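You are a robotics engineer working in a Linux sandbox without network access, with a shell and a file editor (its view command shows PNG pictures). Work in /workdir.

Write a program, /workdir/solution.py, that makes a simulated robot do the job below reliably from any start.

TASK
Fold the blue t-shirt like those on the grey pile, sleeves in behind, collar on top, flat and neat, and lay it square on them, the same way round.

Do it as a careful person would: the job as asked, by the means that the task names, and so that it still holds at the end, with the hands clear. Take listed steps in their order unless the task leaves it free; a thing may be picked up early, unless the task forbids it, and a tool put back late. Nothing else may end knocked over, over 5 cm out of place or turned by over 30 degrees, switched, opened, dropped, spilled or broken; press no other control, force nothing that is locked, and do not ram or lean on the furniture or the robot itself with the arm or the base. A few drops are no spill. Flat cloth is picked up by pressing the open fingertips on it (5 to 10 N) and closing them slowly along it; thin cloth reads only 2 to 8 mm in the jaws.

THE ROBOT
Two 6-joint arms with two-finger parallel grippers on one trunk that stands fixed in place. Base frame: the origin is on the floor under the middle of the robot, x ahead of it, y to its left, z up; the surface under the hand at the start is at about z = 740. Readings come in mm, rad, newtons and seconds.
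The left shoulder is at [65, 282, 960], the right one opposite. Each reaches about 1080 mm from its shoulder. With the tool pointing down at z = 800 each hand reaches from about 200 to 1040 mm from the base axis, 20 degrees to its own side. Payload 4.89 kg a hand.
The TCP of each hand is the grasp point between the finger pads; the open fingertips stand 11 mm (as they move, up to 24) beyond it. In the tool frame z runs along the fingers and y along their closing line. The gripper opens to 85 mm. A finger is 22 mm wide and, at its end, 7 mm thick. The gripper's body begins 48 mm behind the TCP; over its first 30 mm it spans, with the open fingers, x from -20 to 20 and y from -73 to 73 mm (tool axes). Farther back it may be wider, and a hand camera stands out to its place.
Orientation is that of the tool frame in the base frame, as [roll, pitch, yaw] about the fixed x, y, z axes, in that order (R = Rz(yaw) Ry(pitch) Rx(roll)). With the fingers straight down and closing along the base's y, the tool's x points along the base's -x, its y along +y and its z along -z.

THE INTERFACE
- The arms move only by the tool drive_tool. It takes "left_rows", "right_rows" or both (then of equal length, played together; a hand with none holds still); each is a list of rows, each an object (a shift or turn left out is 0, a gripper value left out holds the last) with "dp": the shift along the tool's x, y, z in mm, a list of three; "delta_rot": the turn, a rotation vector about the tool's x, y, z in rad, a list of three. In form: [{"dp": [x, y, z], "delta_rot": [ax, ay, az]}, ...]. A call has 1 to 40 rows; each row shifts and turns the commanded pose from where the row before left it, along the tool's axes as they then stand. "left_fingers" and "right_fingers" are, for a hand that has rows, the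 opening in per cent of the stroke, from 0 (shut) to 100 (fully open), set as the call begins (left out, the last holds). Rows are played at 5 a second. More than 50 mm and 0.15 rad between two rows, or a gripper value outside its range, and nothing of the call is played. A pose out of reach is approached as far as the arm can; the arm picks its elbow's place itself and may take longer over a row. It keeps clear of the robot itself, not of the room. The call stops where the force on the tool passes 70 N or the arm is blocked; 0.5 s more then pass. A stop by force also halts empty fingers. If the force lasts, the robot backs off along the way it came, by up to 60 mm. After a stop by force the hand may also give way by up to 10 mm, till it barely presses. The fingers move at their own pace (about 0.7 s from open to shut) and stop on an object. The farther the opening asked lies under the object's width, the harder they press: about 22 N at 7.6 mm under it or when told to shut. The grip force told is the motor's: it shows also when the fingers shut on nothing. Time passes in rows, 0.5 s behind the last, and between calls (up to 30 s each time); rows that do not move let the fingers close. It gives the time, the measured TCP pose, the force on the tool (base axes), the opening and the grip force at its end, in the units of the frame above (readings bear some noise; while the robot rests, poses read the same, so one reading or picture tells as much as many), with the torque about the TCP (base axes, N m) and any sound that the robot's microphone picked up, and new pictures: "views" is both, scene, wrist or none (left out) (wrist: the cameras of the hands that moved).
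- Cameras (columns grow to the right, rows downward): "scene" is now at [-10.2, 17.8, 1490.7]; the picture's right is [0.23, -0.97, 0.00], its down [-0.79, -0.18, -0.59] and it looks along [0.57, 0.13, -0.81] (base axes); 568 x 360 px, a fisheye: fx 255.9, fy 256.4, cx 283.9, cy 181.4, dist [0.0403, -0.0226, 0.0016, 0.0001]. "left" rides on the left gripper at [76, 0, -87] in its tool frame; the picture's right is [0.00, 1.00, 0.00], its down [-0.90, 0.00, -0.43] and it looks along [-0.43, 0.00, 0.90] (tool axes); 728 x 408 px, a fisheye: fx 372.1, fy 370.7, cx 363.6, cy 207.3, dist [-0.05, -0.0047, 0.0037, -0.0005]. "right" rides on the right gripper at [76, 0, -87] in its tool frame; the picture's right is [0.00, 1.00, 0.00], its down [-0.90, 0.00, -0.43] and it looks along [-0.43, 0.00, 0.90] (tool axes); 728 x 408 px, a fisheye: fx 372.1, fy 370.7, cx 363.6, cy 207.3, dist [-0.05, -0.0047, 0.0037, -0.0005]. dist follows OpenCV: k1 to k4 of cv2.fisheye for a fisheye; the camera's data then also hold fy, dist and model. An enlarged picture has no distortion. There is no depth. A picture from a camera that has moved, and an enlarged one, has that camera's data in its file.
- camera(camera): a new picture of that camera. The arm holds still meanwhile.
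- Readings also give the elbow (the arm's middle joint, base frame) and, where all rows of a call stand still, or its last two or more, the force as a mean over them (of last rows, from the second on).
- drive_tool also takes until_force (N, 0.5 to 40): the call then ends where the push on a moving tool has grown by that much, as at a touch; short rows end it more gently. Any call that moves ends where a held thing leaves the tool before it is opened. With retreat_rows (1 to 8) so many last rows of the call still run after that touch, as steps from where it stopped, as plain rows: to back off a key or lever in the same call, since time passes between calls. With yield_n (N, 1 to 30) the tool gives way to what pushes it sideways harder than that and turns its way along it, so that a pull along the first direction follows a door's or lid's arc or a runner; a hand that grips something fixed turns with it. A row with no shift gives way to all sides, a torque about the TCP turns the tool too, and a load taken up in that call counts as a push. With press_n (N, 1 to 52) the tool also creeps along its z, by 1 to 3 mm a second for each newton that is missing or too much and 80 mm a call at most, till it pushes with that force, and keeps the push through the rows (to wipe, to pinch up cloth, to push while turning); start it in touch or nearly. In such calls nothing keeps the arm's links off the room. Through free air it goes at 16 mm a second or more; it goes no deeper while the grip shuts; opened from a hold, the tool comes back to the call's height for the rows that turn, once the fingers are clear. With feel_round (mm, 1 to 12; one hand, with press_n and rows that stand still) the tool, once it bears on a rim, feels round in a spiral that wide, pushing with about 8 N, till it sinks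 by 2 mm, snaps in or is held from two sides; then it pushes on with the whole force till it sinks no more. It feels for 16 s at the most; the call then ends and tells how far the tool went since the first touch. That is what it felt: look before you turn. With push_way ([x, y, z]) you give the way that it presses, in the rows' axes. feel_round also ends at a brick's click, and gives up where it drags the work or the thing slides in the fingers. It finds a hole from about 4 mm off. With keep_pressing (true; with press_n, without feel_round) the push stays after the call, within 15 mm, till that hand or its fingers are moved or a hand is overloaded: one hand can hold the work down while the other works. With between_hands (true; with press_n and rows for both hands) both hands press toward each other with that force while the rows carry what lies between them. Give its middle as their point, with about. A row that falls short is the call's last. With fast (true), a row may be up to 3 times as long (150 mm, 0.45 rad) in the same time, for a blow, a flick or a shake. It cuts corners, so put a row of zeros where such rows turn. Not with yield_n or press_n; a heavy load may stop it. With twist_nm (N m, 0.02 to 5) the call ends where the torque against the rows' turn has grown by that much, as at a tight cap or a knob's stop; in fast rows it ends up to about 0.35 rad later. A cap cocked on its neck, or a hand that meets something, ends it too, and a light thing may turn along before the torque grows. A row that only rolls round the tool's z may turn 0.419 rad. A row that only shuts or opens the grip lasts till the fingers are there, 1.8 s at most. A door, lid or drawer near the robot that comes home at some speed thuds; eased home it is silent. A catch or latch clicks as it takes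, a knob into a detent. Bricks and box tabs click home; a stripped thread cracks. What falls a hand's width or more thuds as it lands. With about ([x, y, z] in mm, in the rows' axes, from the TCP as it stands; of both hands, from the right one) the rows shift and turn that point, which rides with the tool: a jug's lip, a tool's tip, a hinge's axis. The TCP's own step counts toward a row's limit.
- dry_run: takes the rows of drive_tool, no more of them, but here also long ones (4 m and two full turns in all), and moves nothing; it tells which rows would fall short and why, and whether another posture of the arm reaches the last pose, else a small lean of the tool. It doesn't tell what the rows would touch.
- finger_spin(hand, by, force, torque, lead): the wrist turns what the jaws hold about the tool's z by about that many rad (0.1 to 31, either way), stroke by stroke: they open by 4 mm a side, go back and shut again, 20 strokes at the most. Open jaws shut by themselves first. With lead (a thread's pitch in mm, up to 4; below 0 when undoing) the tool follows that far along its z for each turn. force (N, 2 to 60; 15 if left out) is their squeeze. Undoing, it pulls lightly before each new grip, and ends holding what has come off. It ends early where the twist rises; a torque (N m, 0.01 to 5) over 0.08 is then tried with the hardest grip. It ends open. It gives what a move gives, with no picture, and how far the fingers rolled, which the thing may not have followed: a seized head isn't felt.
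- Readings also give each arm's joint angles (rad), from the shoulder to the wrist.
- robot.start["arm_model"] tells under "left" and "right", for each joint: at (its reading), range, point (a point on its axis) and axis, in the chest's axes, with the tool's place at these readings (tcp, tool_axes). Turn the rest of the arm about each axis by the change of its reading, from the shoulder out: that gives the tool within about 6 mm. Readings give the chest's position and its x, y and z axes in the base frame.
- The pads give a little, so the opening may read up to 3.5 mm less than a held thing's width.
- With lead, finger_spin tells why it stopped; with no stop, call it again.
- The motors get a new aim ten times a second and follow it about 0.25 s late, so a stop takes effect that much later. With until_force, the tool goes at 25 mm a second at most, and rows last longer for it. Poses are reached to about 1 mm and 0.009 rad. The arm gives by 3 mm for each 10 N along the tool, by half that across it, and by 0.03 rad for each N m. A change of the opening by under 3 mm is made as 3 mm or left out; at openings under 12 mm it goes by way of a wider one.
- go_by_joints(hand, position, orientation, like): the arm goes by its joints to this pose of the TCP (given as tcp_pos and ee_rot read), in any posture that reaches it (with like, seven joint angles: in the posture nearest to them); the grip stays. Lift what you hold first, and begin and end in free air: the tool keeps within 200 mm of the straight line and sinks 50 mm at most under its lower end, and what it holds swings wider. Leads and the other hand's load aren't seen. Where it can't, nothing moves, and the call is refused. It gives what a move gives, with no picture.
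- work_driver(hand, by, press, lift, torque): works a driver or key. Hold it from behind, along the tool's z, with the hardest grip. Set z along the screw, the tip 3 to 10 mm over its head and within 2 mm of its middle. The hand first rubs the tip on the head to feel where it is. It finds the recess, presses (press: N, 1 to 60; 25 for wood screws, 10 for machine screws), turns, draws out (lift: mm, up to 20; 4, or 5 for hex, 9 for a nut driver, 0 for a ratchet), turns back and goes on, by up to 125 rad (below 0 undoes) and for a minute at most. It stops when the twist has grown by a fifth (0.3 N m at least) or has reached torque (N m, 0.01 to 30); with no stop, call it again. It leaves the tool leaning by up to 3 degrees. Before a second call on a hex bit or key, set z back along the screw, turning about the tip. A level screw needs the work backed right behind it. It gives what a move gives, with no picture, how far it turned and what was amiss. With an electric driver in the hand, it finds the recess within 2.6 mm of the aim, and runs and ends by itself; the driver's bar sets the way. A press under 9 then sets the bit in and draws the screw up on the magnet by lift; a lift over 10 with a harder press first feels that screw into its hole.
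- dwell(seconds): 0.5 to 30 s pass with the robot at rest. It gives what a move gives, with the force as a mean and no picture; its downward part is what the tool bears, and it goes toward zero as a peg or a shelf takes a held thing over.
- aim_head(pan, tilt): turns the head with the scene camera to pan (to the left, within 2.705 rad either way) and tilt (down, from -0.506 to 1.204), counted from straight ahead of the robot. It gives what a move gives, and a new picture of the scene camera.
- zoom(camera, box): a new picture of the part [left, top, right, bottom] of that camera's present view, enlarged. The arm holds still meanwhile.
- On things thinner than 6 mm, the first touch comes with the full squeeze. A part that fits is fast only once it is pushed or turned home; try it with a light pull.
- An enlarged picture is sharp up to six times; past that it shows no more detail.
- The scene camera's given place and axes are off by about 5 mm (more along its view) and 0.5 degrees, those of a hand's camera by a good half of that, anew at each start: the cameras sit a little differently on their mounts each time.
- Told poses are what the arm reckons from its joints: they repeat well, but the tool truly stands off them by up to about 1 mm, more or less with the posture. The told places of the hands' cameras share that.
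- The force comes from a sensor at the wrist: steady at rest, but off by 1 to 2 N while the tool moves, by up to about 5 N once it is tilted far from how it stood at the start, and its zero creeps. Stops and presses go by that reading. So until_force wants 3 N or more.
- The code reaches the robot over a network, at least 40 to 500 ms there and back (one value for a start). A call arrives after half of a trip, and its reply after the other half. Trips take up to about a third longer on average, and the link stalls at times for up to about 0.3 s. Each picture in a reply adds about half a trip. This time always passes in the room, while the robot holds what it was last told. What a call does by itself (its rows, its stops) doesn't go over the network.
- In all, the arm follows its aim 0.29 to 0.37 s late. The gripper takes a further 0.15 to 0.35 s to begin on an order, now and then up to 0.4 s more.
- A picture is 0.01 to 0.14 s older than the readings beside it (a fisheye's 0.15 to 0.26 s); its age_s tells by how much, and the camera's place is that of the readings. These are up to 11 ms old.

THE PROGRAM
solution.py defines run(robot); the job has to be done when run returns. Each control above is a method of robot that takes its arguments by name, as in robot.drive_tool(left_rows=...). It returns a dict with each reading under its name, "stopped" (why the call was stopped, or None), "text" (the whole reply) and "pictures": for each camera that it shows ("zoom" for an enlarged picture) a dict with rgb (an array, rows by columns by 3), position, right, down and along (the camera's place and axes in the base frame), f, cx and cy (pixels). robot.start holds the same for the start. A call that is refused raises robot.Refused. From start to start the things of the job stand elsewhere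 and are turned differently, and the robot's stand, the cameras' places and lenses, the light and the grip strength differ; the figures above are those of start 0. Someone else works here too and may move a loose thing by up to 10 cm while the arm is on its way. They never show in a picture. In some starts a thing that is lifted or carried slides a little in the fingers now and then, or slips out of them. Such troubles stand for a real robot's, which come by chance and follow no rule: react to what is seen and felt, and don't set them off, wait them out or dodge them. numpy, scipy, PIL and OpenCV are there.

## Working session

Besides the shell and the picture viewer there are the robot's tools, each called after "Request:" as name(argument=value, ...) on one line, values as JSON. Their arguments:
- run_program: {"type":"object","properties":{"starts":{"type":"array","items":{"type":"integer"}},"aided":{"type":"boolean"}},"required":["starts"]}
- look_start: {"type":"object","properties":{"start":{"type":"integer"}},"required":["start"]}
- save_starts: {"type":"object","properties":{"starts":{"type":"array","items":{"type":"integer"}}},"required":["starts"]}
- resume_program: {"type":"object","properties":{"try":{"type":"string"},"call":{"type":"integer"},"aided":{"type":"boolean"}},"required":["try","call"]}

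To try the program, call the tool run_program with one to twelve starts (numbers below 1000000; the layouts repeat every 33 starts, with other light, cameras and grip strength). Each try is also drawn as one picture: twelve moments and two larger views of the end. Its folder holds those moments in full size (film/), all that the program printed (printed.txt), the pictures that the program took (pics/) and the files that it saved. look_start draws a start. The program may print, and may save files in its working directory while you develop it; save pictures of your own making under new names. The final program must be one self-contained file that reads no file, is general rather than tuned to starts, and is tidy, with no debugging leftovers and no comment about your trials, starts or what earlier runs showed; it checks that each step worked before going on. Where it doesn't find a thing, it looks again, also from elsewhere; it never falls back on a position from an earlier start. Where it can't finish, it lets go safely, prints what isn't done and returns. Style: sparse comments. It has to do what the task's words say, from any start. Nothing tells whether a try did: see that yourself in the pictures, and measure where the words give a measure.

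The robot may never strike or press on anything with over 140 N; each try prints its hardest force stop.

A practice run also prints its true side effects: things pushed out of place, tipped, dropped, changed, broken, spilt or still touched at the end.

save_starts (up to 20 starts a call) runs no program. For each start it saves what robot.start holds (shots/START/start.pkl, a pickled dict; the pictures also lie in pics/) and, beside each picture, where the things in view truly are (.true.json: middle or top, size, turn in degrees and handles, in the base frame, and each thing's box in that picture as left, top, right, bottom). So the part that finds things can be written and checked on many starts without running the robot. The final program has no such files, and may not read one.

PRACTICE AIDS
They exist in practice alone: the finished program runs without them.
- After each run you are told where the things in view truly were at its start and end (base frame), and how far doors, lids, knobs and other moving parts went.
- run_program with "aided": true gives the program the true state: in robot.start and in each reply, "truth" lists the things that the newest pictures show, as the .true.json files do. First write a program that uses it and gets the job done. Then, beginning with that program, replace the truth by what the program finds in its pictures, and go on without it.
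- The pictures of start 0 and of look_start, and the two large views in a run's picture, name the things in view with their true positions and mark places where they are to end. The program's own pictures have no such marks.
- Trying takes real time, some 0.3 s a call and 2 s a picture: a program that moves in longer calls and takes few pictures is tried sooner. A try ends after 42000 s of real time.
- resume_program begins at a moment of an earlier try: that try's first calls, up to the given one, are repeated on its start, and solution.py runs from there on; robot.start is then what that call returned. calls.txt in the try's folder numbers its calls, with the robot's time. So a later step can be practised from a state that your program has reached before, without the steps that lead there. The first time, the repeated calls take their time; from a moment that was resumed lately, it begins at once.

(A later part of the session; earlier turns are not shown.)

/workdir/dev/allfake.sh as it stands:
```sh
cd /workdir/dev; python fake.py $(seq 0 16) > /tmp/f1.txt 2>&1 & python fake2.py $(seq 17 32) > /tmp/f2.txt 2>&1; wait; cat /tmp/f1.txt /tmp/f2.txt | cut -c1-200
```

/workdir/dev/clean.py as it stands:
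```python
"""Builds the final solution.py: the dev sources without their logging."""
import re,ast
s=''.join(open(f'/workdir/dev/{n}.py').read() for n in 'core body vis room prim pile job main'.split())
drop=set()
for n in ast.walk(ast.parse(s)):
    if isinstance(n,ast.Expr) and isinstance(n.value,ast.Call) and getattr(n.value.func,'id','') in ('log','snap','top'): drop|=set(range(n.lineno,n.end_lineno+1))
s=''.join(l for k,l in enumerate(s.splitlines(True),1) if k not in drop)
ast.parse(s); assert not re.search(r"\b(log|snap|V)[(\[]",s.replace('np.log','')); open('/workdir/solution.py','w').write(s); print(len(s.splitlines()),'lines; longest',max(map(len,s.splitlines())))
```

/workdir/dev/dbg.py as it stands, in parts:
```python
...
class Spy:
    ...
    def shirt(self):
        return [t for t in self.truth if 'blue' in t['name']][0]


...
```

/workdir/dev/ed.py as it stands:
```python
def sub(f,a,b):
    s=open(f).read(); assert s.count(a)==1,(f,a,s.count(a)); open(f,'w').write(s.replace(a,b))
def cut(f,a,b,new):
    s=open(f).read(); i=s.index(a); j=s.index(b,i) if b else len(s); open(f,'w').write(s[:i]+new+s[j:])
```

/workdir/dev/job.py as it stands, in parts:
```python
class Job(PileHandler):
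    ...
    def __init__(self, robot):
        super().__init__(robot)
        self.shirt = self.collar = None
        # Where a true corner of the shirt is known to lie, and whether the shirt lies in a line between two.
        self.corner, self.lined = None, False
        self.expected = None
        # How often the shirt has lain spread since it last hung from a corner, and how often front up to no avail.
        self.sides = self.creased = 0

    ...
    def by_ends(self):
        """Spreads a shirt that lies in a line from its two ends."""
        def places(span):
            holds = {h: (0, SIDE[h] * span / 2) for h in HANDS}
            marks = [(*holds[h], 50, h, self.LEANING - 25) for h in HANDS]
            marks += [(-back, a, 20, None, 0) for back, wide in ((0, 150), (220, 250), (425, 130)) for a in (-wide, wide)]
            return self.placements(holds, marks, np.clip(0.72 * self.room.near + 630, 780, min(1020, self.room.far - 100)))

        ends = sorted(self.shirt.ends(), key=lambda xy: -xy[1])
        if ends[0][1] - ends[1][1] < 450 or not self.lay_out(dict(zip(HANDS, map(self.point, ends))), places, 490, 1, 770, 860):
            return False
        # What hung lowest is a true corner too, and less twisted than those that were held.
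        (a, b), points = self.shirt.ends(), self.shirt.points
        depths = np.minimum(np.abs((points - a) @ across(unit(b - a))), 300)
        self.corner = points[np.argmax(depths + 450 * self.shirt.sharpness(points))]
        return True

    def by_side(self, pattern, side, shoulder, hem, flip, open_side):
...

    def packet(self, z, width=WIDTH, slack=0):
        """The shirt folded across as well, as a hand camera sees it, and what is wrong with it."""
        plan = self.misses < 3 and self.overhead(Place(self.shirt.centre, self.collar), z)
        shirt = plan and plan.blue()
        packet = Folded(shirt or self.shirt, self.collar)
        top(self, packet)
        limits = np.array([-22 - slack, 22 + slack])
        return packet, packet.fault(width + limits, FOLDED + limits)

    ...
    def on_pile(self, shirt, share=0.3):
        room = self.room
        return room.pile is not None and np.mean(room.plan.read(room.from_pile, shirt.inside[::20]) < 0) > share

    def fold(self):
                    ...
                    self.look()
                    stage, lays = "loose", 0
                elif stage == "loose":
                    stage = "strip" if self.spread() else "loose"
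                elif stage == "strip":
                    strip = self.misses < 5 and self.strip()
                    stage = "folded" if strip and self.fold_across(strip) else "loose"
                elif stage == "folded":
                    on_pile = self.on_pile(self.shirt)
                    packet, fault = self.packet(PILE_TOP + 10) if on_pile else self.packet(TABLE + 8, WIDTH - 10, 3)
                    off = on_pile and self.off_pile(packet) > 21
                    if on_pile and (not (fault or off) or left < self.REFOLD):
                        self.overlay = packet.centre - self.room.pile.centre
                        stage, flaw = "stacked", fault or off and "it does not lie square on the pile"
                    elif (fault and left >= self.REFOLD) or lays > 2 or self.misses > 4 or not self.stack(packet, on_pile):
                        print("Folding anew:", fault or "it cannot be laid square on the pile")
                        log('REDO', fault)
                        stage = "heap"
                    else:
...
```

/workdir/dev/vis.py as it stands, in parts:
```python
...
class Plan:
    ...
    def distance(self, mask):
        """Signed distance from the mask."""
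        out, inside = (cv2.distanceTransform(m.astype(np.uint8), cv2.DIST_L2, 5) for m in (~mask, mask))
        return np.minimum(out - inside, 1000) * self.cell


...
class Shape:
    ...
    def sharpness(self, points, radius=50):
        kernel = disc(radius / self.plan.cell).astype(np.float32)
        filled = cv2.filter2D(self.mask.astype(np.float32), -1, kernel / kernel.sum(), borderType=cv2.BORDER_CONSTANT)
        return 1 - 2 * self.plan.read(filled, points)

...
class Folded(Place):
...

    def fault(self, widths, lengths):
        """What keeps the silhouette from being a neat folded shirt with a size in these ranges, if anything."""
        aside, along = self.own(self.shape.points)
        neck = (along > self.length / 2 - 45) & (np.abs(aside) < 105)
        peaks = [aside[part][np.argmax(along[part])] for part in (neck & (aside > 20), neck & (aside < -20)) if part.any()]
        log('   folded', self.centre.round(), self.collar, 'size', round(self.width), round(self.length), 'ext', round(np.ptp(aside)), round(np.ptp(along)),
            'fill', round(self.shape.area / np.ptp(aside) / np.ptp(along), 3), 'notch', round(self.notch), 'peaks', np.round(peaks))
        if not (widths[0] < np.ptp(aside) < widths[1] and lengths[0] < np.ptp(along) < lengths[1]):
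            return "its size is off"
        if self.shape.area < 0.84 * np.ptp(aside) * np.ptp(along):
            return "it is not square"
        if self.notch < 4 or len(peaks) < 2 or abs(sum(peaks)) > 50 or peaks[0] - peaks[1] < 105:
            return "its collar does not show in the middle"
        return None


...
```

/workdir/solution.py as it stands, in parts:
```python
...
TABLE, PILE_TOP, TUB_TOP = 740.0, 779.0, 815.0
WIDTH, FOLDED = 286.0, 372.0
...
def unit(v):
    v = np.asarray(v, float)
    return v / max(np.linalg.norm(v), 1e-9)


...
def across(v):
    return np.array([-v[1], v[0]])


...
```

View /workdir/pics/a.png

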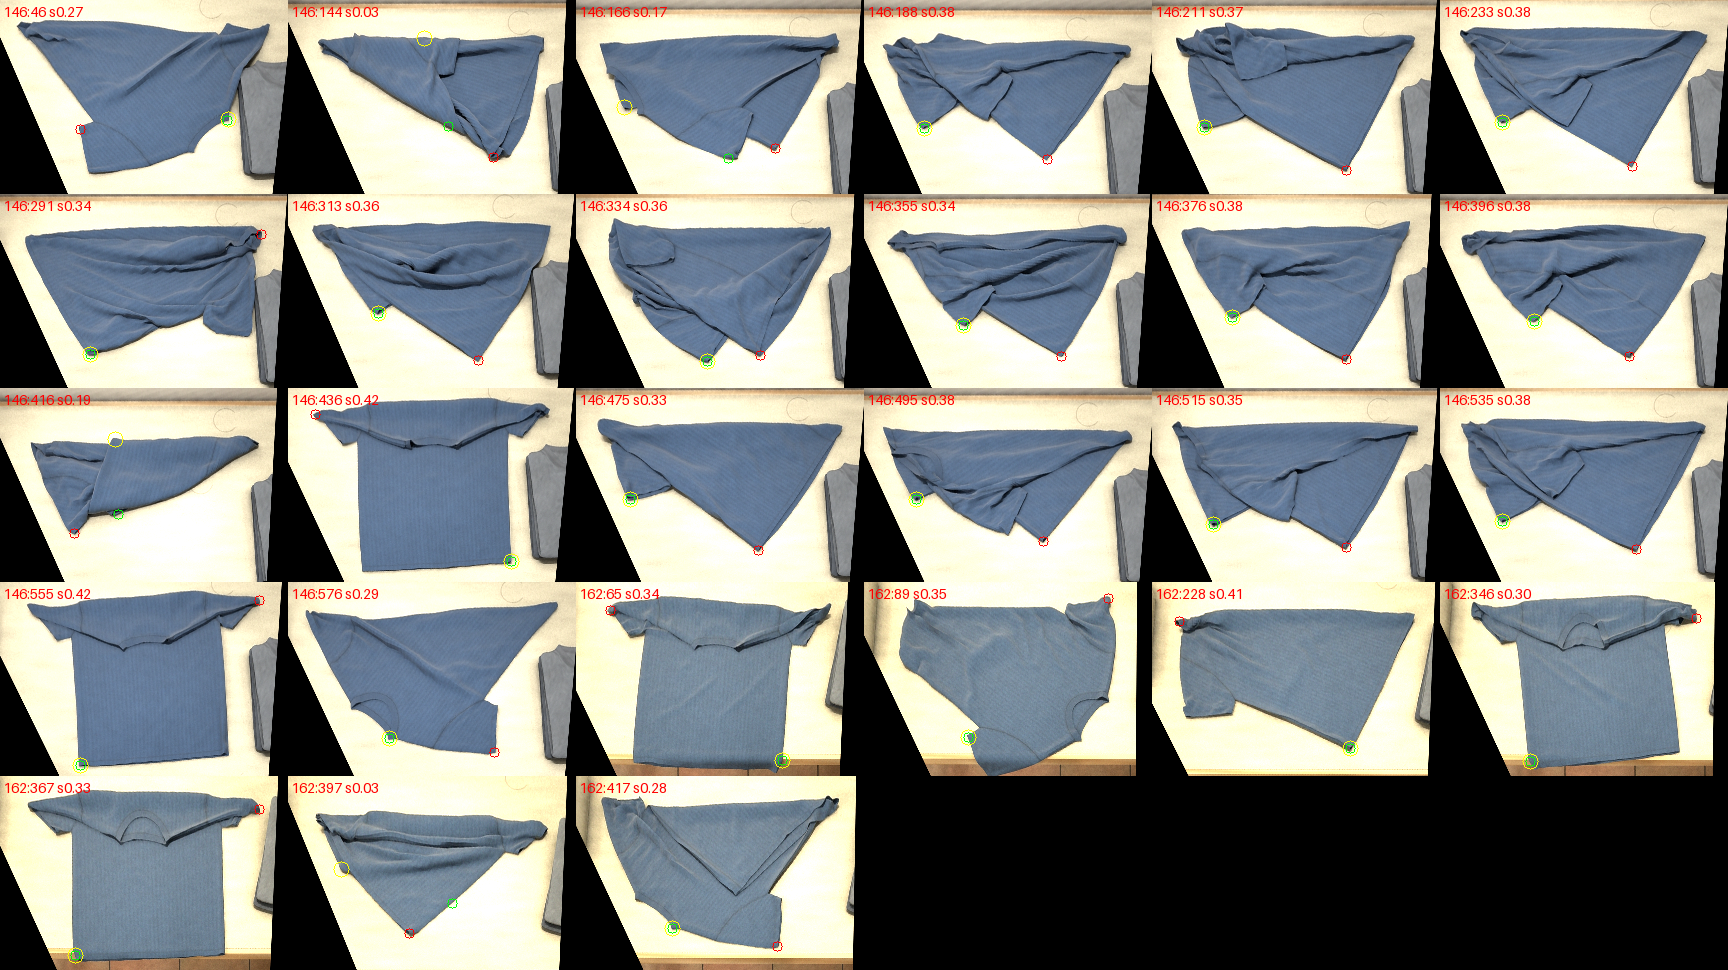

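```bash
cd /workdir/dev; python - <<'E'
from ed import *
sub('job.py','''        depths = np.minimum(np.abs((points - a) @ across(unit(b - a))), 300)
        self.corner = points[np.argmax(depths + 450 * self.shirt.sharpness(points))]
        return True
''','''        depths, sharpness = np.minimum(np.abs((points - a) @ across(unit(b - a))), 300), self.shirt.sharpness(points)
        self.corner = points[np.argmax(depths + 450 * sharpness)]
        # Where a further corner shows it is taken every other time, so that the same lie does not keep coming back.
        sharpness[spatial.distance.cdist(points, [a, b, self.corner]).min(1) < 150] = 0
        if sharpness.max() > 0.31:
            self.vary = not self.vary
            self.corner = points[np.argmax(sharpness)] if self.vary else self.corner
        return True
''')
sub('job.py','''        self.expected = None
        # How often''','''        self.expected, self.vary = None, False
        # How often''')
sub('vis.py','def fault(self, widths, lengths):','def fault(self, widths, lengths, off_middle=25):')
sub('vis.py','abs(sum(peaks)) > 50','abs(np.mean(peaks)) > off_middle')
sub('job.py','def packet(self, z, width=WIDTH, slack=0):','def packet(self, z, width=WIDTH, slack=0, off_middle=25):')
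sub('job.py','packet.fault(width + limits, FOLDED + limits)','packet.fault(width + limits, FOLDED + limits, off_middle)')
sub('job.py','''                    on_pile = self.on_pile(self.shirt)
                    packet, fault = self.packet(PILE_TOP + 10) if on_pile else self.packet(TABLE + 8, WIDTH - 10, 3)
''','''                    on_pile, off_middle = self.on_pile(self.shirt), 17.5 if left > 3 * self.REFOLD else 25
                    packet, fault = self.packet(PILE_TOP + 10) if on_pile else self.packet(TABLE + 8, WIDTH - 10, 3, off_middle)
''')
E
cd ..; python dev/clean.py; diff solution.py old_dev_029/solution_029.py; python -m pyflakes solution.py 2>&1 | head; time sh dev/allfake.sh
```

```text
1623 lines; longest 157
487c487
<     def fault(self, widths, lengths, off_middle=25):
---
>     def fault(self, widths, lengths):
496c496
<         if self.notch < 4 or len(peaks) < 2 or abs(np.mean(peaks)) > off_middle or peaks[0] - peaks[1] < 105:
---
>         if self.notch < 4 or len(peaks) < 2 or abs(sum(peaks)) > 50 or peaks[0] - peaks[1] < 105:
1100c1100
<         self.expected, self.vary = None, False
---
>         self.expected = None
1156c1156
<     def plan_line(self, hand, lengths=(770.0, 715.0, 660.0)):
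---
>     def plan_line(self, hand, length=660.0):
1161,1170c1161,1168
<         options = []
<         for length in lengths:
<             clearance = room.clearance(middles[:, None] + np.outer(np.linspace(-1, 1, 15), [0, length / 2 + 40])).min(1)
<             cost = 0.1 * np.abs(middles - [min(room.near + 270, 740), room.middle + 60]) @ [2, 0.5] - np.minimum(clearance, 80)
<             # The higher the shirt hangs and the longer the line, the better its lowest corner shows afterwards.
<             options += [(cost[k] - 0.35 * (length + height), k, length, height) for k in np.argsort(cost)[:60] for height in (790, 755, 720)]
<         for _, k, length, height in sorted(options):
<             ends = {h: middles[k] + [0, SIDE[h] * length / 2] for h in HANDS}
<             ways = ((0, height, {"speed": 550}), (0, height, {"rows": 2}), (0.17, height - 60, {"speed": 400}),
<                     (0.88, 60, {"speed": 450}), (1, 10, {"speed": 300}))
---
>         clearance = room.clearance(middles[:, None] + np.outer(np.linspace(-1, 1, 15), [0, length / 2 + 40])).min(1)
>         cost = 0.1 * np.abs(middles - [min(room.near + 270, 740), room.middle + 60]) @ [2, 0.5] - np.minimum(clearance, 80)
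>         # The higher the shirt hangs, the better its lowest corner shows afterwards.
>         options = sorted((cost[k] + extra, k, height) for k in np.argsort(cost)[:60] for height, extra in ((790, 0), (755, 12), (720, 24)))
>         for middle, height in ((middles[k], height) for _, k, height in options):
>             ends = {h: middle + [0, SIDE[h] * length / 2] for h in HANDS}
>             if length and not any(self.grips({h: Spot(xy, 0.0, 0.6) for h, xy in ends.items()})):
>                 continue
1172,1173c1170,1172
<                 legs = self.legs({hand: self.body.arms[hand].bearing(middles[k])},
<                                  *(({hand: first + part * (last - first)}, z, 0, pace) for part, z, pace in ways))
---
>                 legs = self.legs({hand: self.body.arms[hand].bearing(middle)}, ({hand: first}, height, 0, {"speed": 550}),
>                                  ({hand: first}, height, 0, {"rows": 2}), ({hand: last + 0.12 * (first - last)}, 60, 0, {"speed": 450}),
>                                  ({hand: last}, 10, 0, {"speed": 300}))
1175,1176c1174
<                     if not length or any(self.grips({h: Spot(xy, 0.0, 0.6) for h, xy in ends.items()})):
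<                         return legs
---
>                     return legs
1266,1272c1264,1265
<         depths, sharpness = np.minimum(np.abs((points - a) @ across(unit(b - a))), 300), self.shirt.sharpness(points)
<         self.corner = points[np.argmax(depths + 450 * sharpness)]
<         # Where a further corner shows it is taken every other time, so that the same lie does not keep coming back.
<         sharpness[spatial.distance.cdist(points, [a, b, self.corner]).min(1) < 150] = 0
<         if sharpness.max() > 0.31:
<             self.vary = not self.vary
<             self.corner = points[np.argmax(sharpness)] if self.vary else self.corner
---
>         depths = np.minimum(np.abs((points - a) @ across(unit(b - a))), 300)
>         self.corner = points[np.argmax(depths + 450 * self.shirt.sharpness(points))]
1458c1451
<     def packet(self, z, width=WIDTH, slack=0, off_middle=25):
---
>     def packet(self, z, width=WIDTH, slack=0):
1464c1457
<         return packet, packet.fault(width + limits, FOLDED + limits, off_middle)
---
>         return packet, packet.fault(width + limits, FOLDED + limits)
1551,1552c1544,1545
<                     on_pile, off_middle = self.on_pile(self.shirt), 17.5 if left > 3 * self.REFOLD else 25
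<                     packet, fault = self.packet(PILE_TOP + 10) if on_pile else self.packet(TABLE + 8, WIDTH - 10, 3, off_middle)
---
>                     on_pile = self.on_pile(self.shirt)
>                     packet, fault = self.packet(PILE_TOP + 10) if on_pile else self.packet(TABLE + 8, WIDTH - 10, 3)
1582c1575
<         lines = {h: self.misses < 4 and self.plan_line(h) or self.plan_line(h, (0.0,)) for h in hands}
---
>         lines = {h: self.misses < 4 and self.plan_line(h) or self.plan_line(h, 0.0) for h in hands}
python3.13: No module named pyflakes
0 200 llfffsp.Pp. On the pile: 288 x 361 mm, edges within 16 mm of the pile's|OK [ 0. -2.] clock 216.2 cpu 11 0 
1 250 llfffsp.Pp. On the pile: 289 x 360 mm, edges within 16 mm of the pile's|OK [-8. -1.] clock 238.4 cpu 14 0 
2 250 .llfffsp.Pp. On the pile: 288 x 360 mm, edges within 17 mm of the pile's|OK [ 0. -1.] clock 226.6 cpu 10 0 
3 500 .llfffsp.Pp. On the pile: 289 x 362 mm, edges within 15 mm of the pile's|OK [-8. -1.] clock 248.4 cpu 12 0 
4 400 .llfffsp.Pp. On the pile: 289 x 361 mm, edges within 16 mm of the pile's|OK [ 0. -1.] clock 228.2 cpu 13 0 
5 550 .llfffsp.Pp. On the pile: 289 x 363 mm, edges within 15 mm of the pile's|OK [-7. -1.] clock 253.4 cpu 15 0 
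6 250 .llfffsp.Pp. On the pile: 289 x 360 mm, edges within 16 mm of the pile's|OK [ 0. -1.] clock 225.8 cpu 9 0 
7 200 .llfffsp.Pp. On the pile: 289 x 361 mm, edges within 16 mm of the pile's|OK [ 0. -1.] clock 227.2 cpu 10 0 
8 300 .llfffsp.Pp. On the pile: 288 x 361 mm, edges within 16 mm of the pile's|OK [ 0. -1.] clock 227.6 cpu 9 0 
9 400 .llfffsp.Pp. On the pile: 288 x 360 mm, edges within 16 mm of the pile's|OK [-0. -2.] clock 230.6 cpu 12 0 
10 250 .llfffsp.Pp. On the pile: 290 x 361 mm, edges within 16 mm of the pile's|OK [ 0. -2.] clock 227.8 cpu 10 0 
11 300 .llfffsp.Pp. On the pile: 288 x 360 mm, edges within 17 mm of the pile's|OK [ 0. -1.] clock 227.2 cpu 12 0 
12 300 .llfffsp.Pp. On the pile: 288 x 361 mm, edges within 16 mm of the pile's|OK [ 0. -1.] clock 227.2 cpu 9 0 
13 450 .llfffsp.Pp. On the pile: 289 x 360 mm, edges within 16 mm of the pile's|OK [-8. -1.] clock 251.8 cpu 10 0 
14 300 .llfffsp.Pp. On the pile: 288 x 361 mm, edges within 16 mm of the pile's|OK [ 0. -1.] clock 224.6 cpu 9 0 
15 450 .llfffsp.Pp. On the pile: 289 x 361 mm, edges within 16 mm of the pile's|OK [ 0. -1.] clock 229.2 cpu 8 0 
16 400 .llfffsp.Pp. On the pile: 289 x 361 mm, edges within 16 mm of the pile's|OK [ 0. -2.] clock 226.0 cpu 9 0 
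17 250 .llfffsp.Pp. On the pile: 289 x 362 mm, edges within 15 mm of the pile's|OK [ 0. -1.] clock 225.0 cpu 10 0 
18 300 .llfffsp.Pp. On the pile: 289 x 361 mm, edges within 16 mm of the pile's|OK [ 0. -1.] clock 227.0 cpu 10 0 
19 300 .llfffsp.Pp. On the pile: 289 x 361 mm, edges within 16 mm of the pile's|OK [ 0. -1.] clock 225.4 cpu 10 0 
20 250 .llfffsp.Pp. On the pile: 289 x 360 mm, edges within 16 mm of the pile's|OK [ 0. -1.] clock 223.2 cpu 9 0 
21 450 llfffsp.Pp. On the pile: 288 x 361 mm, edges within 17 mm of the pile's|OK [-8. -1.] clock 238.2 cpu 9 0 
22 400 .llfffsp.Pp. On the pile: 290 x 361 mm, edges within 16 mm of the pile's|OK [ 0. -1.] clock 227.6 cpu 9 0 
23 300 .llfffsp.Pp. On the pile: 291 x 362 mm, edges within 16 mm of the pile's|OK [ 0. -1.] clock 224.8 cpu 9 0 
24 200 .llfffsp.Pp. On the pile: 289 x 360 mm, edges within 16 mm of the pile's|OK [ 0. -1.] clock 228.4 cpu 9 0 
25 250 .llfffsp.Pp On the pile: 289 x 361 mm, edges within 16 mm of the pile's|OK [0. 1.] clock 212.8 cpu 12 0 
26 300 .llfffsp.Pp. On the pile: 287 x 361 mm, edges within 15 mm of the pile's|OK [ 0. -2.] clock 227.2 cpu 9 0 
27 400 .llfffsp.Pp. On the pile: 288 x 360 mm, edges within 17 mm of the pile's|OK [ 0. -2.] clock 232.3 cpu 9 0 
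28 350 llfffsp.Pp. On the pile: 288 x 360 mm, edges within 16 mm of the pile's|OK [ 0. -2.] clock 211.8 cpu 9 0 
29 400 .llfffsp.Pp. On the pile: 288 x 361 mm, edges within 15 mm of the pile's|OK [ 0. -0.] clock 231.0 cpu 9 0 
30 550 .llfffsp.Pp. On the pile: 289 x 362 mm, edges within 16 mm of the pile's|OK [-7. -2.] clock 255.0 cpu 59 0 
31 500 .llfffsp.Pp. On the pile: 290 x 362 mm, edges within 15 mm of the pile's|OK [-8. -2.] clock 256.2 cpu 8 0 
32 200 .llfffsp.Pp. On the pile: 289 x 360 mm, edges within 16 mm of the pile's|OK [ 0. -1.] clock 227.2 cpu 8 0 
real	3m20.179s
user	6m16.988s
sys	0m0.572s
```

```bash
cd /workdir; mkdir -p old_dev_031; cp dev/{core,body,vis,room,prim,pile,job,main}.py old_dev_031/; cp solution.py old_dev_031/solution_031.py; grep -n "log(\|snap(\|top(self\|open(" solution.py | grep -v "np.log\|lies_open"
```

```text
(no output)
```

Request:
run_program(starts=[165,168,169,175,178,183,187,190,193,195])

```text
start 165: the program ran to its end; ended at 928 s after 339 calls; force stops 1, the hardest at 88 N; side effects: none; picture: runs/031_start165/film.png
truly, at the start (base frame, mm): blue work t-shirt middle [500.0, 47.0, 779.0], its own corners (two of the hem, then the upper outer ends) [[369.0, 63.0, 742.0], [451.0, 56.0, 742.0], [502.0, -23.0, 741.0], [397.0, 149.0, 741.0]], the middle of its top edge [621.0, 62.0, 742.0], 14% lying open; folded work t-shirt middle [472.0, -472.0, 769.0], turned -101.0 degrees; folded work t-shirt middle [488.0, -469.0, 749.0], turned -104.0 degrees; white washing tub middle [635.0, 640.0, 775.0], turned -4.0 degrees
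truly, at the end (base frame, mm): blue work t-shirt middle [449.0, -479.0, 794.0], its own corners (two of the hem, then the upper outer ends) [[567.0, -456.0, 796.0], [540.0, -559.0, 796.0], [569.0, -473.0, 798.0], [535.0, -490.0, 787.0]], the middle of its top edge [633.0, -515.0, 784.0], 29% lying open
Trying again: stopped in row 4 (left hand): the force on the tool passed its limit at 88 N (the readings are from after the stop); the commanded pose is now the measured one
Folding anew: its size is off
On the pile: 295 x 381 mm, edges within 9 mm of the pile's
The blue shirt lies folded on the pile

start 168: the program ran to its end; ended at 369 s after 155 calls; force stops 0; side effects: none; picture: runs/031_start168/film.png
truly, at the start (base frame, mm): blue work t-shirt middle [741.0, 239.0, 779.0], its own corners (two of the hem, then the upper outer ends) [[641.0, 327.0, 742.0], [705.0, 274.0, 742.0], [703.0, 181.0, 741.0], [713.0, 382.0, 741.0]], the middle of its top edge [849.0, 184.0, 742.0], 14% lying open; folded work t-shirt middle [763.0, -231.0, 769.0], turned -88.0 degrees; folded work t-shirt middle [779.0, -224.0, 749.0], turned -90.0 degrees
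truly, at the end (base frame, mm): blue work t-shirt middle [747.0, -216.0, 792.0], its own corners (two of the hem, then the upper outer ends) [[884.0, -158.0, 784.0], [876.0, -242.0, 787.0], [826.0, -194.0, 790.0], [843.0, -246.0, 799.0]], the middle of its top edge [932.0, -193.0, 781.0], 29% lying open
On the pile: 287 x 371 mm, edges within 4 mm of the pile's
The blue shirt lies folded on the pile

start 169: the program ran to its end; ended at 329 s after 138 calls; force stops 0; side effects: none; picture: runs/031_start169/film.png
truly, at the start (base frame, mm): blue work t-shirt middle [672.0, 48.0, 779.0], its own corners (two of the hem, then the upper outer ends) [[545.0, 87.0, 742.0], [625.0, 65.0, 742.0], [662.0, -21.0, 741.0], [588.0, 166.0, 741.0]], the middle of its top edge [794.0, 43.0, 742.0], 14% lying open; folded work t-shirt middle [663.0, -364.0, 769.0], turned -91.0 degrees; folded work t-shirt middle [680.0, -362.0, 749.0], turned -94.0 degrees
truly, at the end (base frame, mm): blue work t-shirt middle [646.0, -347.0, 793.0], its own corners (two of the hem, then the upper outer ends) [[782.0, -268.0, 784.0], [765.0, -410.0, 784.0], [750.0, -358.0, 797.0], [739.0, -333.0, 801.0]], the middle of its top edge [829.0, -355.0, 781.0], 29% lying open
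On the pile: 302 x 373 mm, edges within 11 mm of the pile's
The blue shirt lies folded on the pile

start 175: the program ran to its end; ended at 638 s after 256 calls; force stops 0; side effects: none; picture: runs/031_start175/film.png
truly, at the start (base frame, mm): blue work t-shirt middle [544.0, -75.0, 779.0], its own corners (two of the hem, then the upper outer ends) [[429.0, -8.0, 742.0], [502.0, -47.0, 742.0], [518.0, -140.0, 741.0], [489.0, 60.0, 741.0]], the middle of its top edge [661.0, -108.0, 742.0], 14% lying open; folded work t-shirt middle [478.0, -469.0, 769.0], turned -92.0 degrees; folded work t-shirt middle [494.0, -468.0, 749.0], turned -94.0 degrees
truly, at the end (base frame, mm): blue work t-shirt middle [461.0, -450.0, 792.0], its own corners (two of the hem, then the upper outer ends) [[597.0, -398.0, 796.0], [577.0, -507.0, 781.0], [571.0, -435.0, 793.0], [547.0, -463.0, 804.0]], the middle of its top edge [641.0, -459.0, 781.0], 28% lying open
Trying again: the shirt slipped from the fingers
On the pile: 295 x 372 mm, edges within 7 mm of the pile's
The blue shirt lies folded on the pile

start 178: the program ran to its end; ended at 384 s after 162 calls; force stops 0; side effects: none; picture: runs/031_start178/film.png
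truly, at the start (base frame, mm): blue work t-shirt middle [672.0, -4.0, 779.0], its own corners (two of the hem, then the upper outer ends) [[561.0, 69.0, 742.0], [632.0, 26.0, 742.0], [643.0, -67.0, 741.0], [624.0, 133.0, 741.0]], the middle of its top edge [787.0, -42.0, 742.0], 14% lying open; folded work t-shirt middle [746.0, -445.0, 769.0], turned -88.0 degrees; folded work t-shirt middle [763.0, -439.0, 749.0], turned -91.0 degrees
truly, at the end (base frame, mm): blue work t-shirt middle [723.0, -426.0, 792.0], its own corners (two of the hem, then the upper outer ends) [[887.0, -367.0, 783.0], [863.0, -471.0, 781.0], [821.0, -403.0, 793.0], [800.0, -384.0, 789.0]], the middle of its top edge [898.0, -415.0, 781.0], 27% lying open
Trying again: stopped in row 3 (right hand): the held thing left the tool; the commanded pose is now the measured one
On the pile: 299 x 355 mm, edges within 14 mm of the pile's
The blue shirt lies folded on the pile

start 183: the program ran to its end; ended at 313 s after 130 calls; force stops 0; side effects: none; picture: runs/031_start183/film.png
truly, at the start (base frame, mm): blue work t-shirt middle [550.0, 72.0, 779.0], its own corners (two of the hem, then the upper outer ends) [[442.0, 148.0, 742.0], [511.0, 103.0, 742.0], [519.0, 10.0, 741.0], [507.0, 210.0, 741.0]], the middle of its top edge [663.0, 28.0, 742.0], 14% lying open; folded work t-shirt middle [568.0, -343.0, 769.0], turned -96.0 degrees; folded work t-shirt middle [584.0, -345.0, 749.0], turned -98.0 degrees
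truly, at the end (base frame, mm): blue work t-shirt middle [548.0, -327.0, 792.0], its own corners (two of the hem, then the upper outer ends) [[678.0, -315.0, 784.0], [669.0, -373.0, 787.0], [652.0, -265.0, 803.0], [624.0, -314.0, 784.0]], the middle of its top edge [732.0, -352.0, 781.0], 27% lying open
On the pile: 287 x 368 mm, edges within 9 mm of the pile's
The blue shirt lies folded on the pile

start 187: the program ran to its end; ended at 309 s after 137 calls; force stops 0; side effects: none; picture: runs/031_start187/film.png
truly, at the start (base frame, mm): blue work t-shirt middle [602.0, 123.0, 779.0], its own corners (two of the hem, then the upper outer ends) [[502.0, 210.0, 742.0], [566.0, 158.0, 742.0], [565.0, 64.0, 741.0], [572.0, 266.0, 741.0]], the middle of its top edge [711.0, 70.0, 742.0], 14% lying open; folded work t-shirt middle [631.0, -300.0, 769.0], turned -88.0 degrees; folded work t-shirt middle [649.0, -294.0, 749.0], turned -91.0 degrees
truly, at the end (base frame, mm): blue work t-shirt middle [617.0, -279.0, 792.0], its own corners (two of the hem, then the upper outer ends) [[761.0, -245.0, 786.0], [745.0, -305.0, 783.0], [706.0, -261.0, 788.0], [705.0, -326.0, 804.0]], the middle of its top edge [797.0, -276.0, 781.0], 27% lying open
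Trying again: stopped in row 10 (left hand): the held thing left the tool; the commanded pose is now the measured one
On the pile: 290 x 358 mm, edges within 9 mm of the pile's
The blue shirt lies folded on the pile

start 190: the program ran to its end; ended at 674 s after 269 calls; force stops 0; side effects: none; picture: runs/031_start190/film.png
truly, at the start (base frame, mm): blue work t-shirt middle [493.0, 185.0, 779.0], its own corners (two of the hem, then the upper outer ends) [[400.0, 278.0, 742.0], [460.0, 222.0, 742.0], [452.0, 129.0, 741.0], [474.0, 329.0, 741.0]], the middle of its top edge [598.0, 123.0, 742.0], 14% lying open; folded work t-shirt middle [571.0, -209.0, 769.0], turned -94.0 degrees; folded work t-shirt middle [587.0, -211.0, 749.0], turned -97.0 degrees
truly, at the end (base frame, mm): blue work t-shirt middle [540.0, -189.0, 793.0], its own corners (two of the hem, then the upper outer ends) [[663.0, -121.0, 782.0], [648.0, -226.0, 781.0], [637.0, -115.0, 804.0], [628.0, -167.0, 784.0]], the middle of its top edge [738.0, -202.0, 781.0], 28% lying open
On the pile: 311 x 373 mm, edges within 14 mm of the pile's
Folding anew: its size is off
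On the pile: 278 x 382 mm, edges within 12 mm of the pile's
The blue shirt lies folded on the pile

start 193: the program ran to its end; ended at 568 s after 226 calls; force stops 0; side effects: none; picture: runs/031_start193/film.png
truly, at the start (base frame, mm): blue work t-shirt middle [607.0, -89.0, 779.0], its own corners (two of the hem, then the upper outer ends) [[481.0, -50.0, 742.0], [560.0, -71.0, 742.0], [597.0, -158.0, 741.0], [523.0, 30.0, 741.0]], the middle of its top edge [729.0, -94.0, 742.0], 14% lying open; folded work t-shirt middle [640.0, -497.0, 769.0], turned -68.0 degrees; folded work t-shirt middle [649.0, -493.0, 749.0], turned -71.0 degrees
truly, at the end (base frame, mm): blue work t-shirt middle [638.0, -476.0, 791.0], its own corners (two of the hem, then the upper outer ends) [[750.0, -353.0, 784.0], [817.0, -478.0, 786.0], [680.0, -416.0, 787.0], [746.0, -460.0, 786.0]], the middle of its top edge [804.0, -419.0, 781.0], 29% lying open
Trying again: stopped in row 20 (left hand): the held thing left the tool; the commanded pose is now the measured one
On the pile: 303 x 360 mm, edges within 11 mm of the pile's
The blue shirt lies folded on the pile

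start 195: the program ran to its end; ended at 2233 s after 756 calls; force stops 0; side effects: none; picture: runs/031_start195/film.png
truly, at the start (base frame, mm): blue work t-shirt middle [787.0, 198.0, 779.0], its own corners (two of the hem, then the upper outer ends) [[688.0, 286.0, 742.0], [751.0, 233.0, 742.0], [749.0, 140.0, 741.0], [759.0, 341.0, 741.0]], the middle of its top edge [895.0, 143.0, 742.0], 14% lying open
truly, at the end (base frame, mm): blue work t-shirt middle [816.0, -205.0, 793.0], its own corners (two of the hem, then the upper outer ends) [[927.0, -213.0, 784.0], [917.0, -344.0, 782.0], [938.0, -207.0, 788.0], [913.0, -166.0, 801.0]], the middle of its top edge [985.0, -265.0, 781.0], 27% lying open
Folding anew: its size is off
Trying again: the shirt slipped from the fingers
Folding anew: its collar does not show in the middle
On the pile: 308 x 365 mm, edges within 14 mm of the pile's
Folding anew: its size is off
Folding anew: its size is off
Trying again: something is in the fingers' way
Trying again: something is in the fingers' way
Trying again: something is in the fingers' way
On the pile: 293 x 369 mm, edges within 16 mm of the pile's
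Not done with the blue shirt: it has slid on the pile
```

```bash
cd /workdir; cat dev/ends.py dev/ends2.py dev/ends3.py; cat dev/pile.py
```

```text
"""Last hand-camera picture of each try, seen from above. usage: ends.py run starts..."""
import sys; sys.path.insert(0,'/workdir/dev'); sys.path.insert(0,'/workdir')
from tools import *
import solution as S
run=sys.argv[1]; ims=[]; labs=[]
for s in sys.argv[2:]:
    fs=sorted(glob.glob(f'/workdir/runs/{run}_start{s}/pics/*_left.png')+glob.glob(f'/workdir/runs/{run}_start{s}/pics/*_right.png'),key=lambda f:int(os.path.basename(f).split('_')[0]))
    p=load(fs[-1]); pos=np.array(p['position']); al=np.array(p['along']); c=(pos+al*(787-pos[2])/al[2])[:2]
    sh=S.Plan(p,c-420,c+420,787).blue()
    if sh is None: continue
    c=sh.centre; pl=S.Plan(p,c-270,c+270,787,1.3); sh=pl.blue(); f=S.Folded(sh); a,b=f.own(sh.points)
    print(s,os.path.basename(fs[-1]),'centre',f.centre,'head %.1f'%np.degrees(S.heading(f.collar)),'ptp %.0f x %.0f'%(np.ptp(a),np.ptp(b)),'w %.0f l %.0f notch %.1f'%(f.width,f.length,f.notch),f.fault((250,322),(336,408)))
    im=np.clip(pl.rgb.astype(float)*1.5,0,255).astype(np.uint8); ims.append(show(im)); labs.append(s)
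grid(ims,'/workdir/pics/a.png',4,labs)
import sys; sys.path.insert(0,'/workdir/dev')
from tools import *
run=sys.argv[1]; ims=[]; labs=[]
for s in sys.argv[2:]:
    im=np.array(Image.open(f'/workdir/runs/{run}_start{s}/film.png').convert('RGB'))[600:,640:]
    m=(im[...,0]>230)&(im[...,1]<40)&(im[...,2]>230)
    fs=sorted(glob.glob(f'/workdir/runs/{run}_start{s}/pics/*_zoom.png'),key=lambda f:int(os.path.basename(f).split('_')[0]))
    z=np.array(Image.open(fs[-1]).convert('RGB')); k=320/max(z.shape[:2]); ims.append(np.clip(cv2.resize(z,None,fx=k,fy=k,interpolation=cv2.INTER_AREA)*1.4,0,255).astype(np.uint8)); labs.append(s)
    if m.any():
        ys,xs=np.nonzero(m); cy,cx=(ys.min()+ys.max())//2,(xs.min()+xs.max())//2
        c=np.pad(im,((120,120),(120,120),(0,0)))[cy:cy+240,cx:cx+240]
    else: c=im
    ims.append(np.clip(cv2.resize(c,(320,320),interpolation=cv2.INTER_CUBIC)*1.4,0,255).astype(np.uint8)); labs.append(s)
grid(ims,'/workdir/pics/b.png',6,labs)
"""End state in the shirt's own axes, 1.4 px a mm, ticks every 10 mm. usage: ends3.py run starts..."""
import sys; sys.path.insert(0,'/workdir/dev'); sys.path.insert(0,'/workdir')
from tools import *
import solution as S
run=sys.argv[1]; ims=[]; labs=[]; K=1.4
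for s in sys.argv[2:]:
    fs=sorted(glob.glob(f'/workdir/runs/{run}_start{s}/pics/*_left.png')+glob.glob(f'/workdir/runs/{run}_start{s}/pics/*_right.png'),key=lambda f:int(os.path.basename(f).split('_')[0]))
    p=load(fs[-1]); pos=np.array(p['position']); al=np.array(p['along']); c=(pos+al*(789-pos[2])/al[2])[:2]
    c=S.Plan(p,c-420,c+420,789).blue().centre; sh=S.Plan(p,c-270,c+270,789,1.3).blue(); f=S.Folded(sh); a,b=f.own(sh.points)
    neck=(b>f.length/2-45)&(np.abs(a)<115); pk=[a[q][np.argmax(b[q]-.15*np.abs(np.abs(a[q])-75))] for q in (neck&(a>20),neck&(a<-20))]
    print(s,'size %.0f x %.0f'%(np.ptp(a),np.ptp(b)),'beyond median side: left %.0f right %.0f fold end %.0f'%(a.max()-f.width/2,-a.min()-f.width/2,-b.min()-f.length/2),'collar off %.0f'%(np.mean(pk)-(a.max()+a.min())/2),'camera aside %.0f'%f.own(pos[:2])[0])
    B,A=np.mgrid[215:-215:-1/K,195:-195:-1/K]; u,v,_=S.project(p,np.dstack([f.at(A,B),np.full(A.shape,789)]))
    im=cv2.remap(p['rgb'],u,v,cv2.INTER_CUBIC).astype(float); im=np.clip(im*110/im[200:400,200:350].mean(),0,255).astype(np.uint8)
    for y in (140,60,-40,-140):
        for x in list(range(110,190,10))+list(range(-180,-100,10)):
            X,Y=int((195-x)*K),int((215-y)*K); cv2.line(im,(X,Y-4-4*(abs(x)==150)),(X,Y+4),(255,40,40),1)
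    cv2.line(im,(int(195*K),10),(int(195*K),150),(255,255,0),1)
    ims.append(im); labs.append(s)
grid(ims[:6],'/workdir/pics/a.png',3,labs[:6]); len(ims)>6 and grid(ims[6:],'/workdir/pics/b.png',3,labs[6:])


class PileHandler(Hands):
    """Finds the grey pile, slides it to where it is needed and puts it back."""

    # The stretch of table that the flat shirt and the hands at its ends need.
    GAP = 920.0

    def __init__(self, robot):
        super().__init__(robot)
        self.home = None
        self.overlay = np.zeros(2)

    def overhead(self, place, z):
        """A plan of the place from a hand's camera; None where no hand gets above it."""
        hands = HANDS if place.centre[1] > 0 else HANDS[::-1]
        for height, hand, back, side in product((420, 340), hands, (90, 30, 150), (1, -1)):
            yaw = heading(place.collar) + side * SIDE[hand] * np.pi / 2
            over = self.poses({hand: place.centre - back * way(yaw)}, height, {hand: yaw})
            if over and np.linalg.norm(over[hand][4:]) < 0.5:
                self.go(over, {"rows": 2}, views="wrist", **{hand + "_fingers": 100})
                return Plan(self.body.state["pictures"][hand], place.centre - 300, place.centre + 300, z)
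        return None

    def see_pile(self, place):
        """The pile as a hand camera sees it near that place; None where it does not show whole."""
        for _ in range(2):
            plan = self.overhead(place, PILE_TOP - 7)
            grey = plan and plan.grey()
            if grey is None:
                return None
            pile = Folded(grey, self.home and self.home.collar)
            log('   pile', pile.centre, pile.collar, round(pile.width), round(pile.length), round(pile.notch))
            if pile.like_pile() and np.linalg.norm(pile.centre - place.centre) < 45:
                return pile
            if np.linalg.norm(grey.centre - place.centre) < 15:
                break
            place = Place(grey.centre, pile.collar if pile.like_pile() else place.collar)
        return None

    def find_pile(self):
        room = self.room
        guesses = [[room.near + 260, room.middle + dy] for dy in (-450, -700, 450)]
        for xy in guesses if room.grey is None else [room.grey.centre] + guesses:
            self.home = room.pile = self.see_pile(Place(np.array(xy), way(0)))
            if room.pile:
                return
        raise Hopeless("the grey pile was not found")

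    def check_pile(self):
        self.room.pile = self.see_pile(self.room.pile) or self.room.pile

    def uncovered(self, shirt):
        """The shift of the pile from its supposed place, told by grey cloth that shows beside the shirt on it."""
        pile, plan = self.room.pile, shirt.plan
        beside = plan.distance(shirt.mask)
        grey = plan.grey(2500, (beside < 60) & (plan.xy[..., 0] > self.room.near + 10))
        if grey is None or beside[grey.mask].min() > 6:
            return np.zeros(2)
        beyond = lambda d, half: max(d.max() - half, 0) + min(d.min() + half, 0)
        return pile.at(*map(beyond, pile.own(grey.inside), (WIDTH / 2, FOLDED / 2))) - pile.centre

    def plan_push(self, pile, shift, laden):
        """Legs that push the pile by one side of its lowest shirt with both open fingertips."""
        b, ahead, by = self.body, unit(shift), np.linalg.norm(shift)
        quarter = int(round(heading(spun(ahead, -heading(pile.collar))) / (np.pi / 2)))
        normal = spun(pile.collar, quarter * np.pi / 2)
        side = pile.centre - ahead * (FOLDED / 2 - 6, WIDTH / 2, FOLDED / 2 - 14, WIDTH / 2)[quarter] / (ahead @ normal)
        leans = (0.27, 0.12, 0.38, 0) if laden else (0.2, 0, 0.38, -0.25, -0.5, -0.7)
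        for (gap, over), lean, hand, turn in product(((36, -36), (16, 10)), leans, HANDS[::-1], (np.pi, 0)):
            own = b.arms[hand].bearing(side)
            yaw = own + wrap(heading(normal) + turn - own)
            tip = lambda d, z: tipped(at(side + (d - 11 * np.cos(lean)) * ahead, TABLE + z + 11 * abs(lean)), yaw, lean * normal, 85.0)
            legs = [{hand: tip(over, 150)}, {hand: tip(-gap, 5), "speed": 250}, {hand: tip(by, 5), "speed": 110},
                    {hand: tip(by - 30, 5), "speed": 200}, {hand: tip(by - 45, 150), "speed": 300}]
            path = np.array(b.paths(legs[1:], legs[0])[hand])
            wrists = path[:, :3] - Arm.HAND * frame(path)[..., 2]
            if abs(yaw - own) < 2.8 and b.reaches(hand, path, 8.0).all() and wrists[:, 0].min() > 240:
                clear = all(self.room.clear(*b.balls(hand, v), pile=False) for v in path[::2])
                if clear and self.refuge(hand, path[[0, -1]], self.PARKED[other(hand)]) is not None:
                    return hand, legs
        return None

    def lanes(self, xy):
        """Axes for pushing: the pile's own, turned a little toward the table's."""
        angle = heading(self.home.collar)
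        return Place(xy, way(angle - np.clip(angle, -0.3, 0.3)))

    def pushes(self, pile, goal, laden):
        """The shifts that take the pile to the goal, in an order that the hands can manage; None if there is none."""
        lanes = self.lanes(pile.centre)
        aside, along = lanes.own(goal)
        aside, along = aside * across(lanes.collar), along * lanes.collar
        routes = [(aside, along), (along, aside)][::1 if aside @ aside > along @ along else -1]
        # The pile's far end is easiest to reach straight ahead of the right arm.
        part = np.clip((self.body.arms["right"].base[1] - pile.centre[1]) / (aside[1] or 1), 0, 1)
        routes.append((part * aside, along, (1 - part) * aside))
        if abs(np.sin(2 * (heading(aside + along) - heading(pile.collar)))) < 0.56:
            routes.append((aside + along,))
        for least, route in product((19, 33), routes):
            shifts = [s for s in route if np.linalg.norm(s) > least]
            stops = [pile.moved(sum(shifts[:k], np.zeros(2))) for k in range(len(shifts) + 1)]
            if all(self.stands(stop) for stop in stops[1:]) and all(self.plan_push(*step, laden) for step in zip(stops, shifts)):
                return shifts
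        return None

    def stands(self, pile):
        room, corners = self.room, pile.corners()
        rim = (corners + np.roll(corners, 1, 0)) / 2
        return (pile.centre[0] > room.near + 80 and corners[:, 0].max() < room.far - 20 and corners[:, 1].min() > room.right + 20
                and room.plan.read(room.from_other, np.vstack([corners, rim])).min() > 15)

    def can_slide(self, goal, laden):
        """Whether the pile can go there and, laden or not, home again, even if it overshoots."""
        pile, home = self.room.pile, self.home.centre
        beyond = goal + np.clip(goal - home, -40, 40)
        return (self.pushes(pile, goal, False) is not None
                and all(self.pushes(Place(xy, pile.collar), home, laden) is not None for xy in (goal, beyond, beyond + [20, 0])))

    def slide(self, goal, laden=False):
        """Pushes the pile to the goal; returns whether it got there."""
        room = self.room
        for _ in range(6):
            shifts = self.pushes(room.pile, goal, laden)
            if not shifts:
                break
            hand, legs = self.plan_push(room.pile, shifts[0], laden)
            log('   push', hand, shifts[0].round(), 'lean', legs[0][hand][4:])
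            idle = {other(hand): self.refuge(hand, [leg[hand] for leg in legs], self.PARKED[other(hand)])}
            if idle[other(hand)] is not None:
                self.go(idle)
            self.go(legs[0], **{hand + "_fingers": 100})
            self.sink({hand: legs[1][hand]}, 45)
            self.go(*legs[2:])
            room.pile = room.pile.moved(shifts[0])
            room.pile = (self.see_stack() if laden else self.see_pile(room.pile)) or room.pile
        return np.linalg.norm(room.pile.centre - goal) < 35

    def see_stack(self):
        """The pile's place, told by a folded shirt that covers it."""
        plan = self.overhead(self.room.pile, PILE_TOP + 10)
        shirt = plan and plan.blue()
        stack = shirt and Folded(shirt, self.room.pile.collar)
        return Place(stack.centre - self.overlay, self.room.pile.collar) if stack and stack.like_pile() else None

    def make_room(self, laden):
        """Slides the pile aside where it leaves too little of the table for the flat shirt."""
        room, home = self.room, self.home
        ys = home.centre[1] + np.arange(0, 1200, 10)
        taken = room.plan.read(room.from_other, np.c_[np.full(len(ys), room.near + 420), ys]) < 0
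        lack = self.GAP - (ys[taken].min(initial=ys[-1]) - home.corners()[:, 1].max())
        goals = [self.lanes(home.centre).at(-by, 0) for by in np.arange(lack, 35, -20)]
        goal = next((g for g in goals if self.can_slide(g, False)), home.centre)
        log('   lack', round(lack), 'goal', goal.round())
        if np.linalg.norm(goal - room.pile.centre) > 40:
            self.slide(goal, laden)

    def strain(self, centres, collar, farthest):
        """How far beyond their easy reach the hands have to go to lay a folded shirt at these places."""
        reaches = [np.linalg.norm(Place(centres, collar).at(70 * SIDE[h], along) - self.body.arms[h].base[:2], axis=-1)
                   for h in HANDS for along in (-160, 200)]
        return sum(np.maximum(r - farthest, 0) + np.maximum(370 - r, 0) for r in reaches)

    def can_lay(self, place):
        """Whether both hands reach high over the collar end of a pile at that place, and down to its other end."""
        yaws = dict.fromkeys(HANDS, heading(place.collar) - np.pi / 2)
        yaws["left"] += np.pi
        rolls = dict.fromkeys(HANDS, -0.15)
        return all(self.poses({h: place.at(66 * SIDE[h], along) for h in HANDS}, height, yaws, None, rolls)
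                   for along, height in ((225, 480), (225, 380), (-160, 50)))

    def within_reach(self, shirt=None, thrift=0.15):
        """A place near its own where both hands can work over the pile, clear of the shirt."""
        home = self.home
        aside, along = (g.ravel() for g in np.meshgrid(np.arange(-100, 660, 20), np.arange(-240, 1, 20)))
        goals = self.lanes(home.centre).at(aside, along)
        cost = self.strain(goals, home.collar, 930) + thrift * np.abs(aside + 100 * (thrift > 1)) + 0.25 * np.abs(along) + 25 * (along < 0)
        cost += 10 * (np.linalg.norm(goals - self.room.pile.centre, axis=1) > 14)
        likely = (self.strain(goals, home.collar, 1030) < 130) & (goals[:, 0] > self.room.near + 100)
        for gap, goal in product((12, -6)[:1 + bool(shirt)], goals[likely][np.argsort(cost[likely])]):
            place = Place(goal, home.collar)
            if shirt is None or self.room.plan.read(self.swept(place), shirt.points).min() > gap:
                if self.stands(place) and self.can_lay(place) and self.can_slide(goal, True):
                    return place
        return None

    def swept(self, place):
        """The distance from what the pile passes over on its way to that place."""
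        pile, plan, lanes = self.room.pile, self.room.plan, self.lanes(self.room.pile.centre)
        aside, along = lanes.own(place.centre)
        return plan.distance(plan.filled(np.vstack([Place(lanes.at(a, b), pile.collar).corners() for a in (0, aside) for b in (0, along)])))
```

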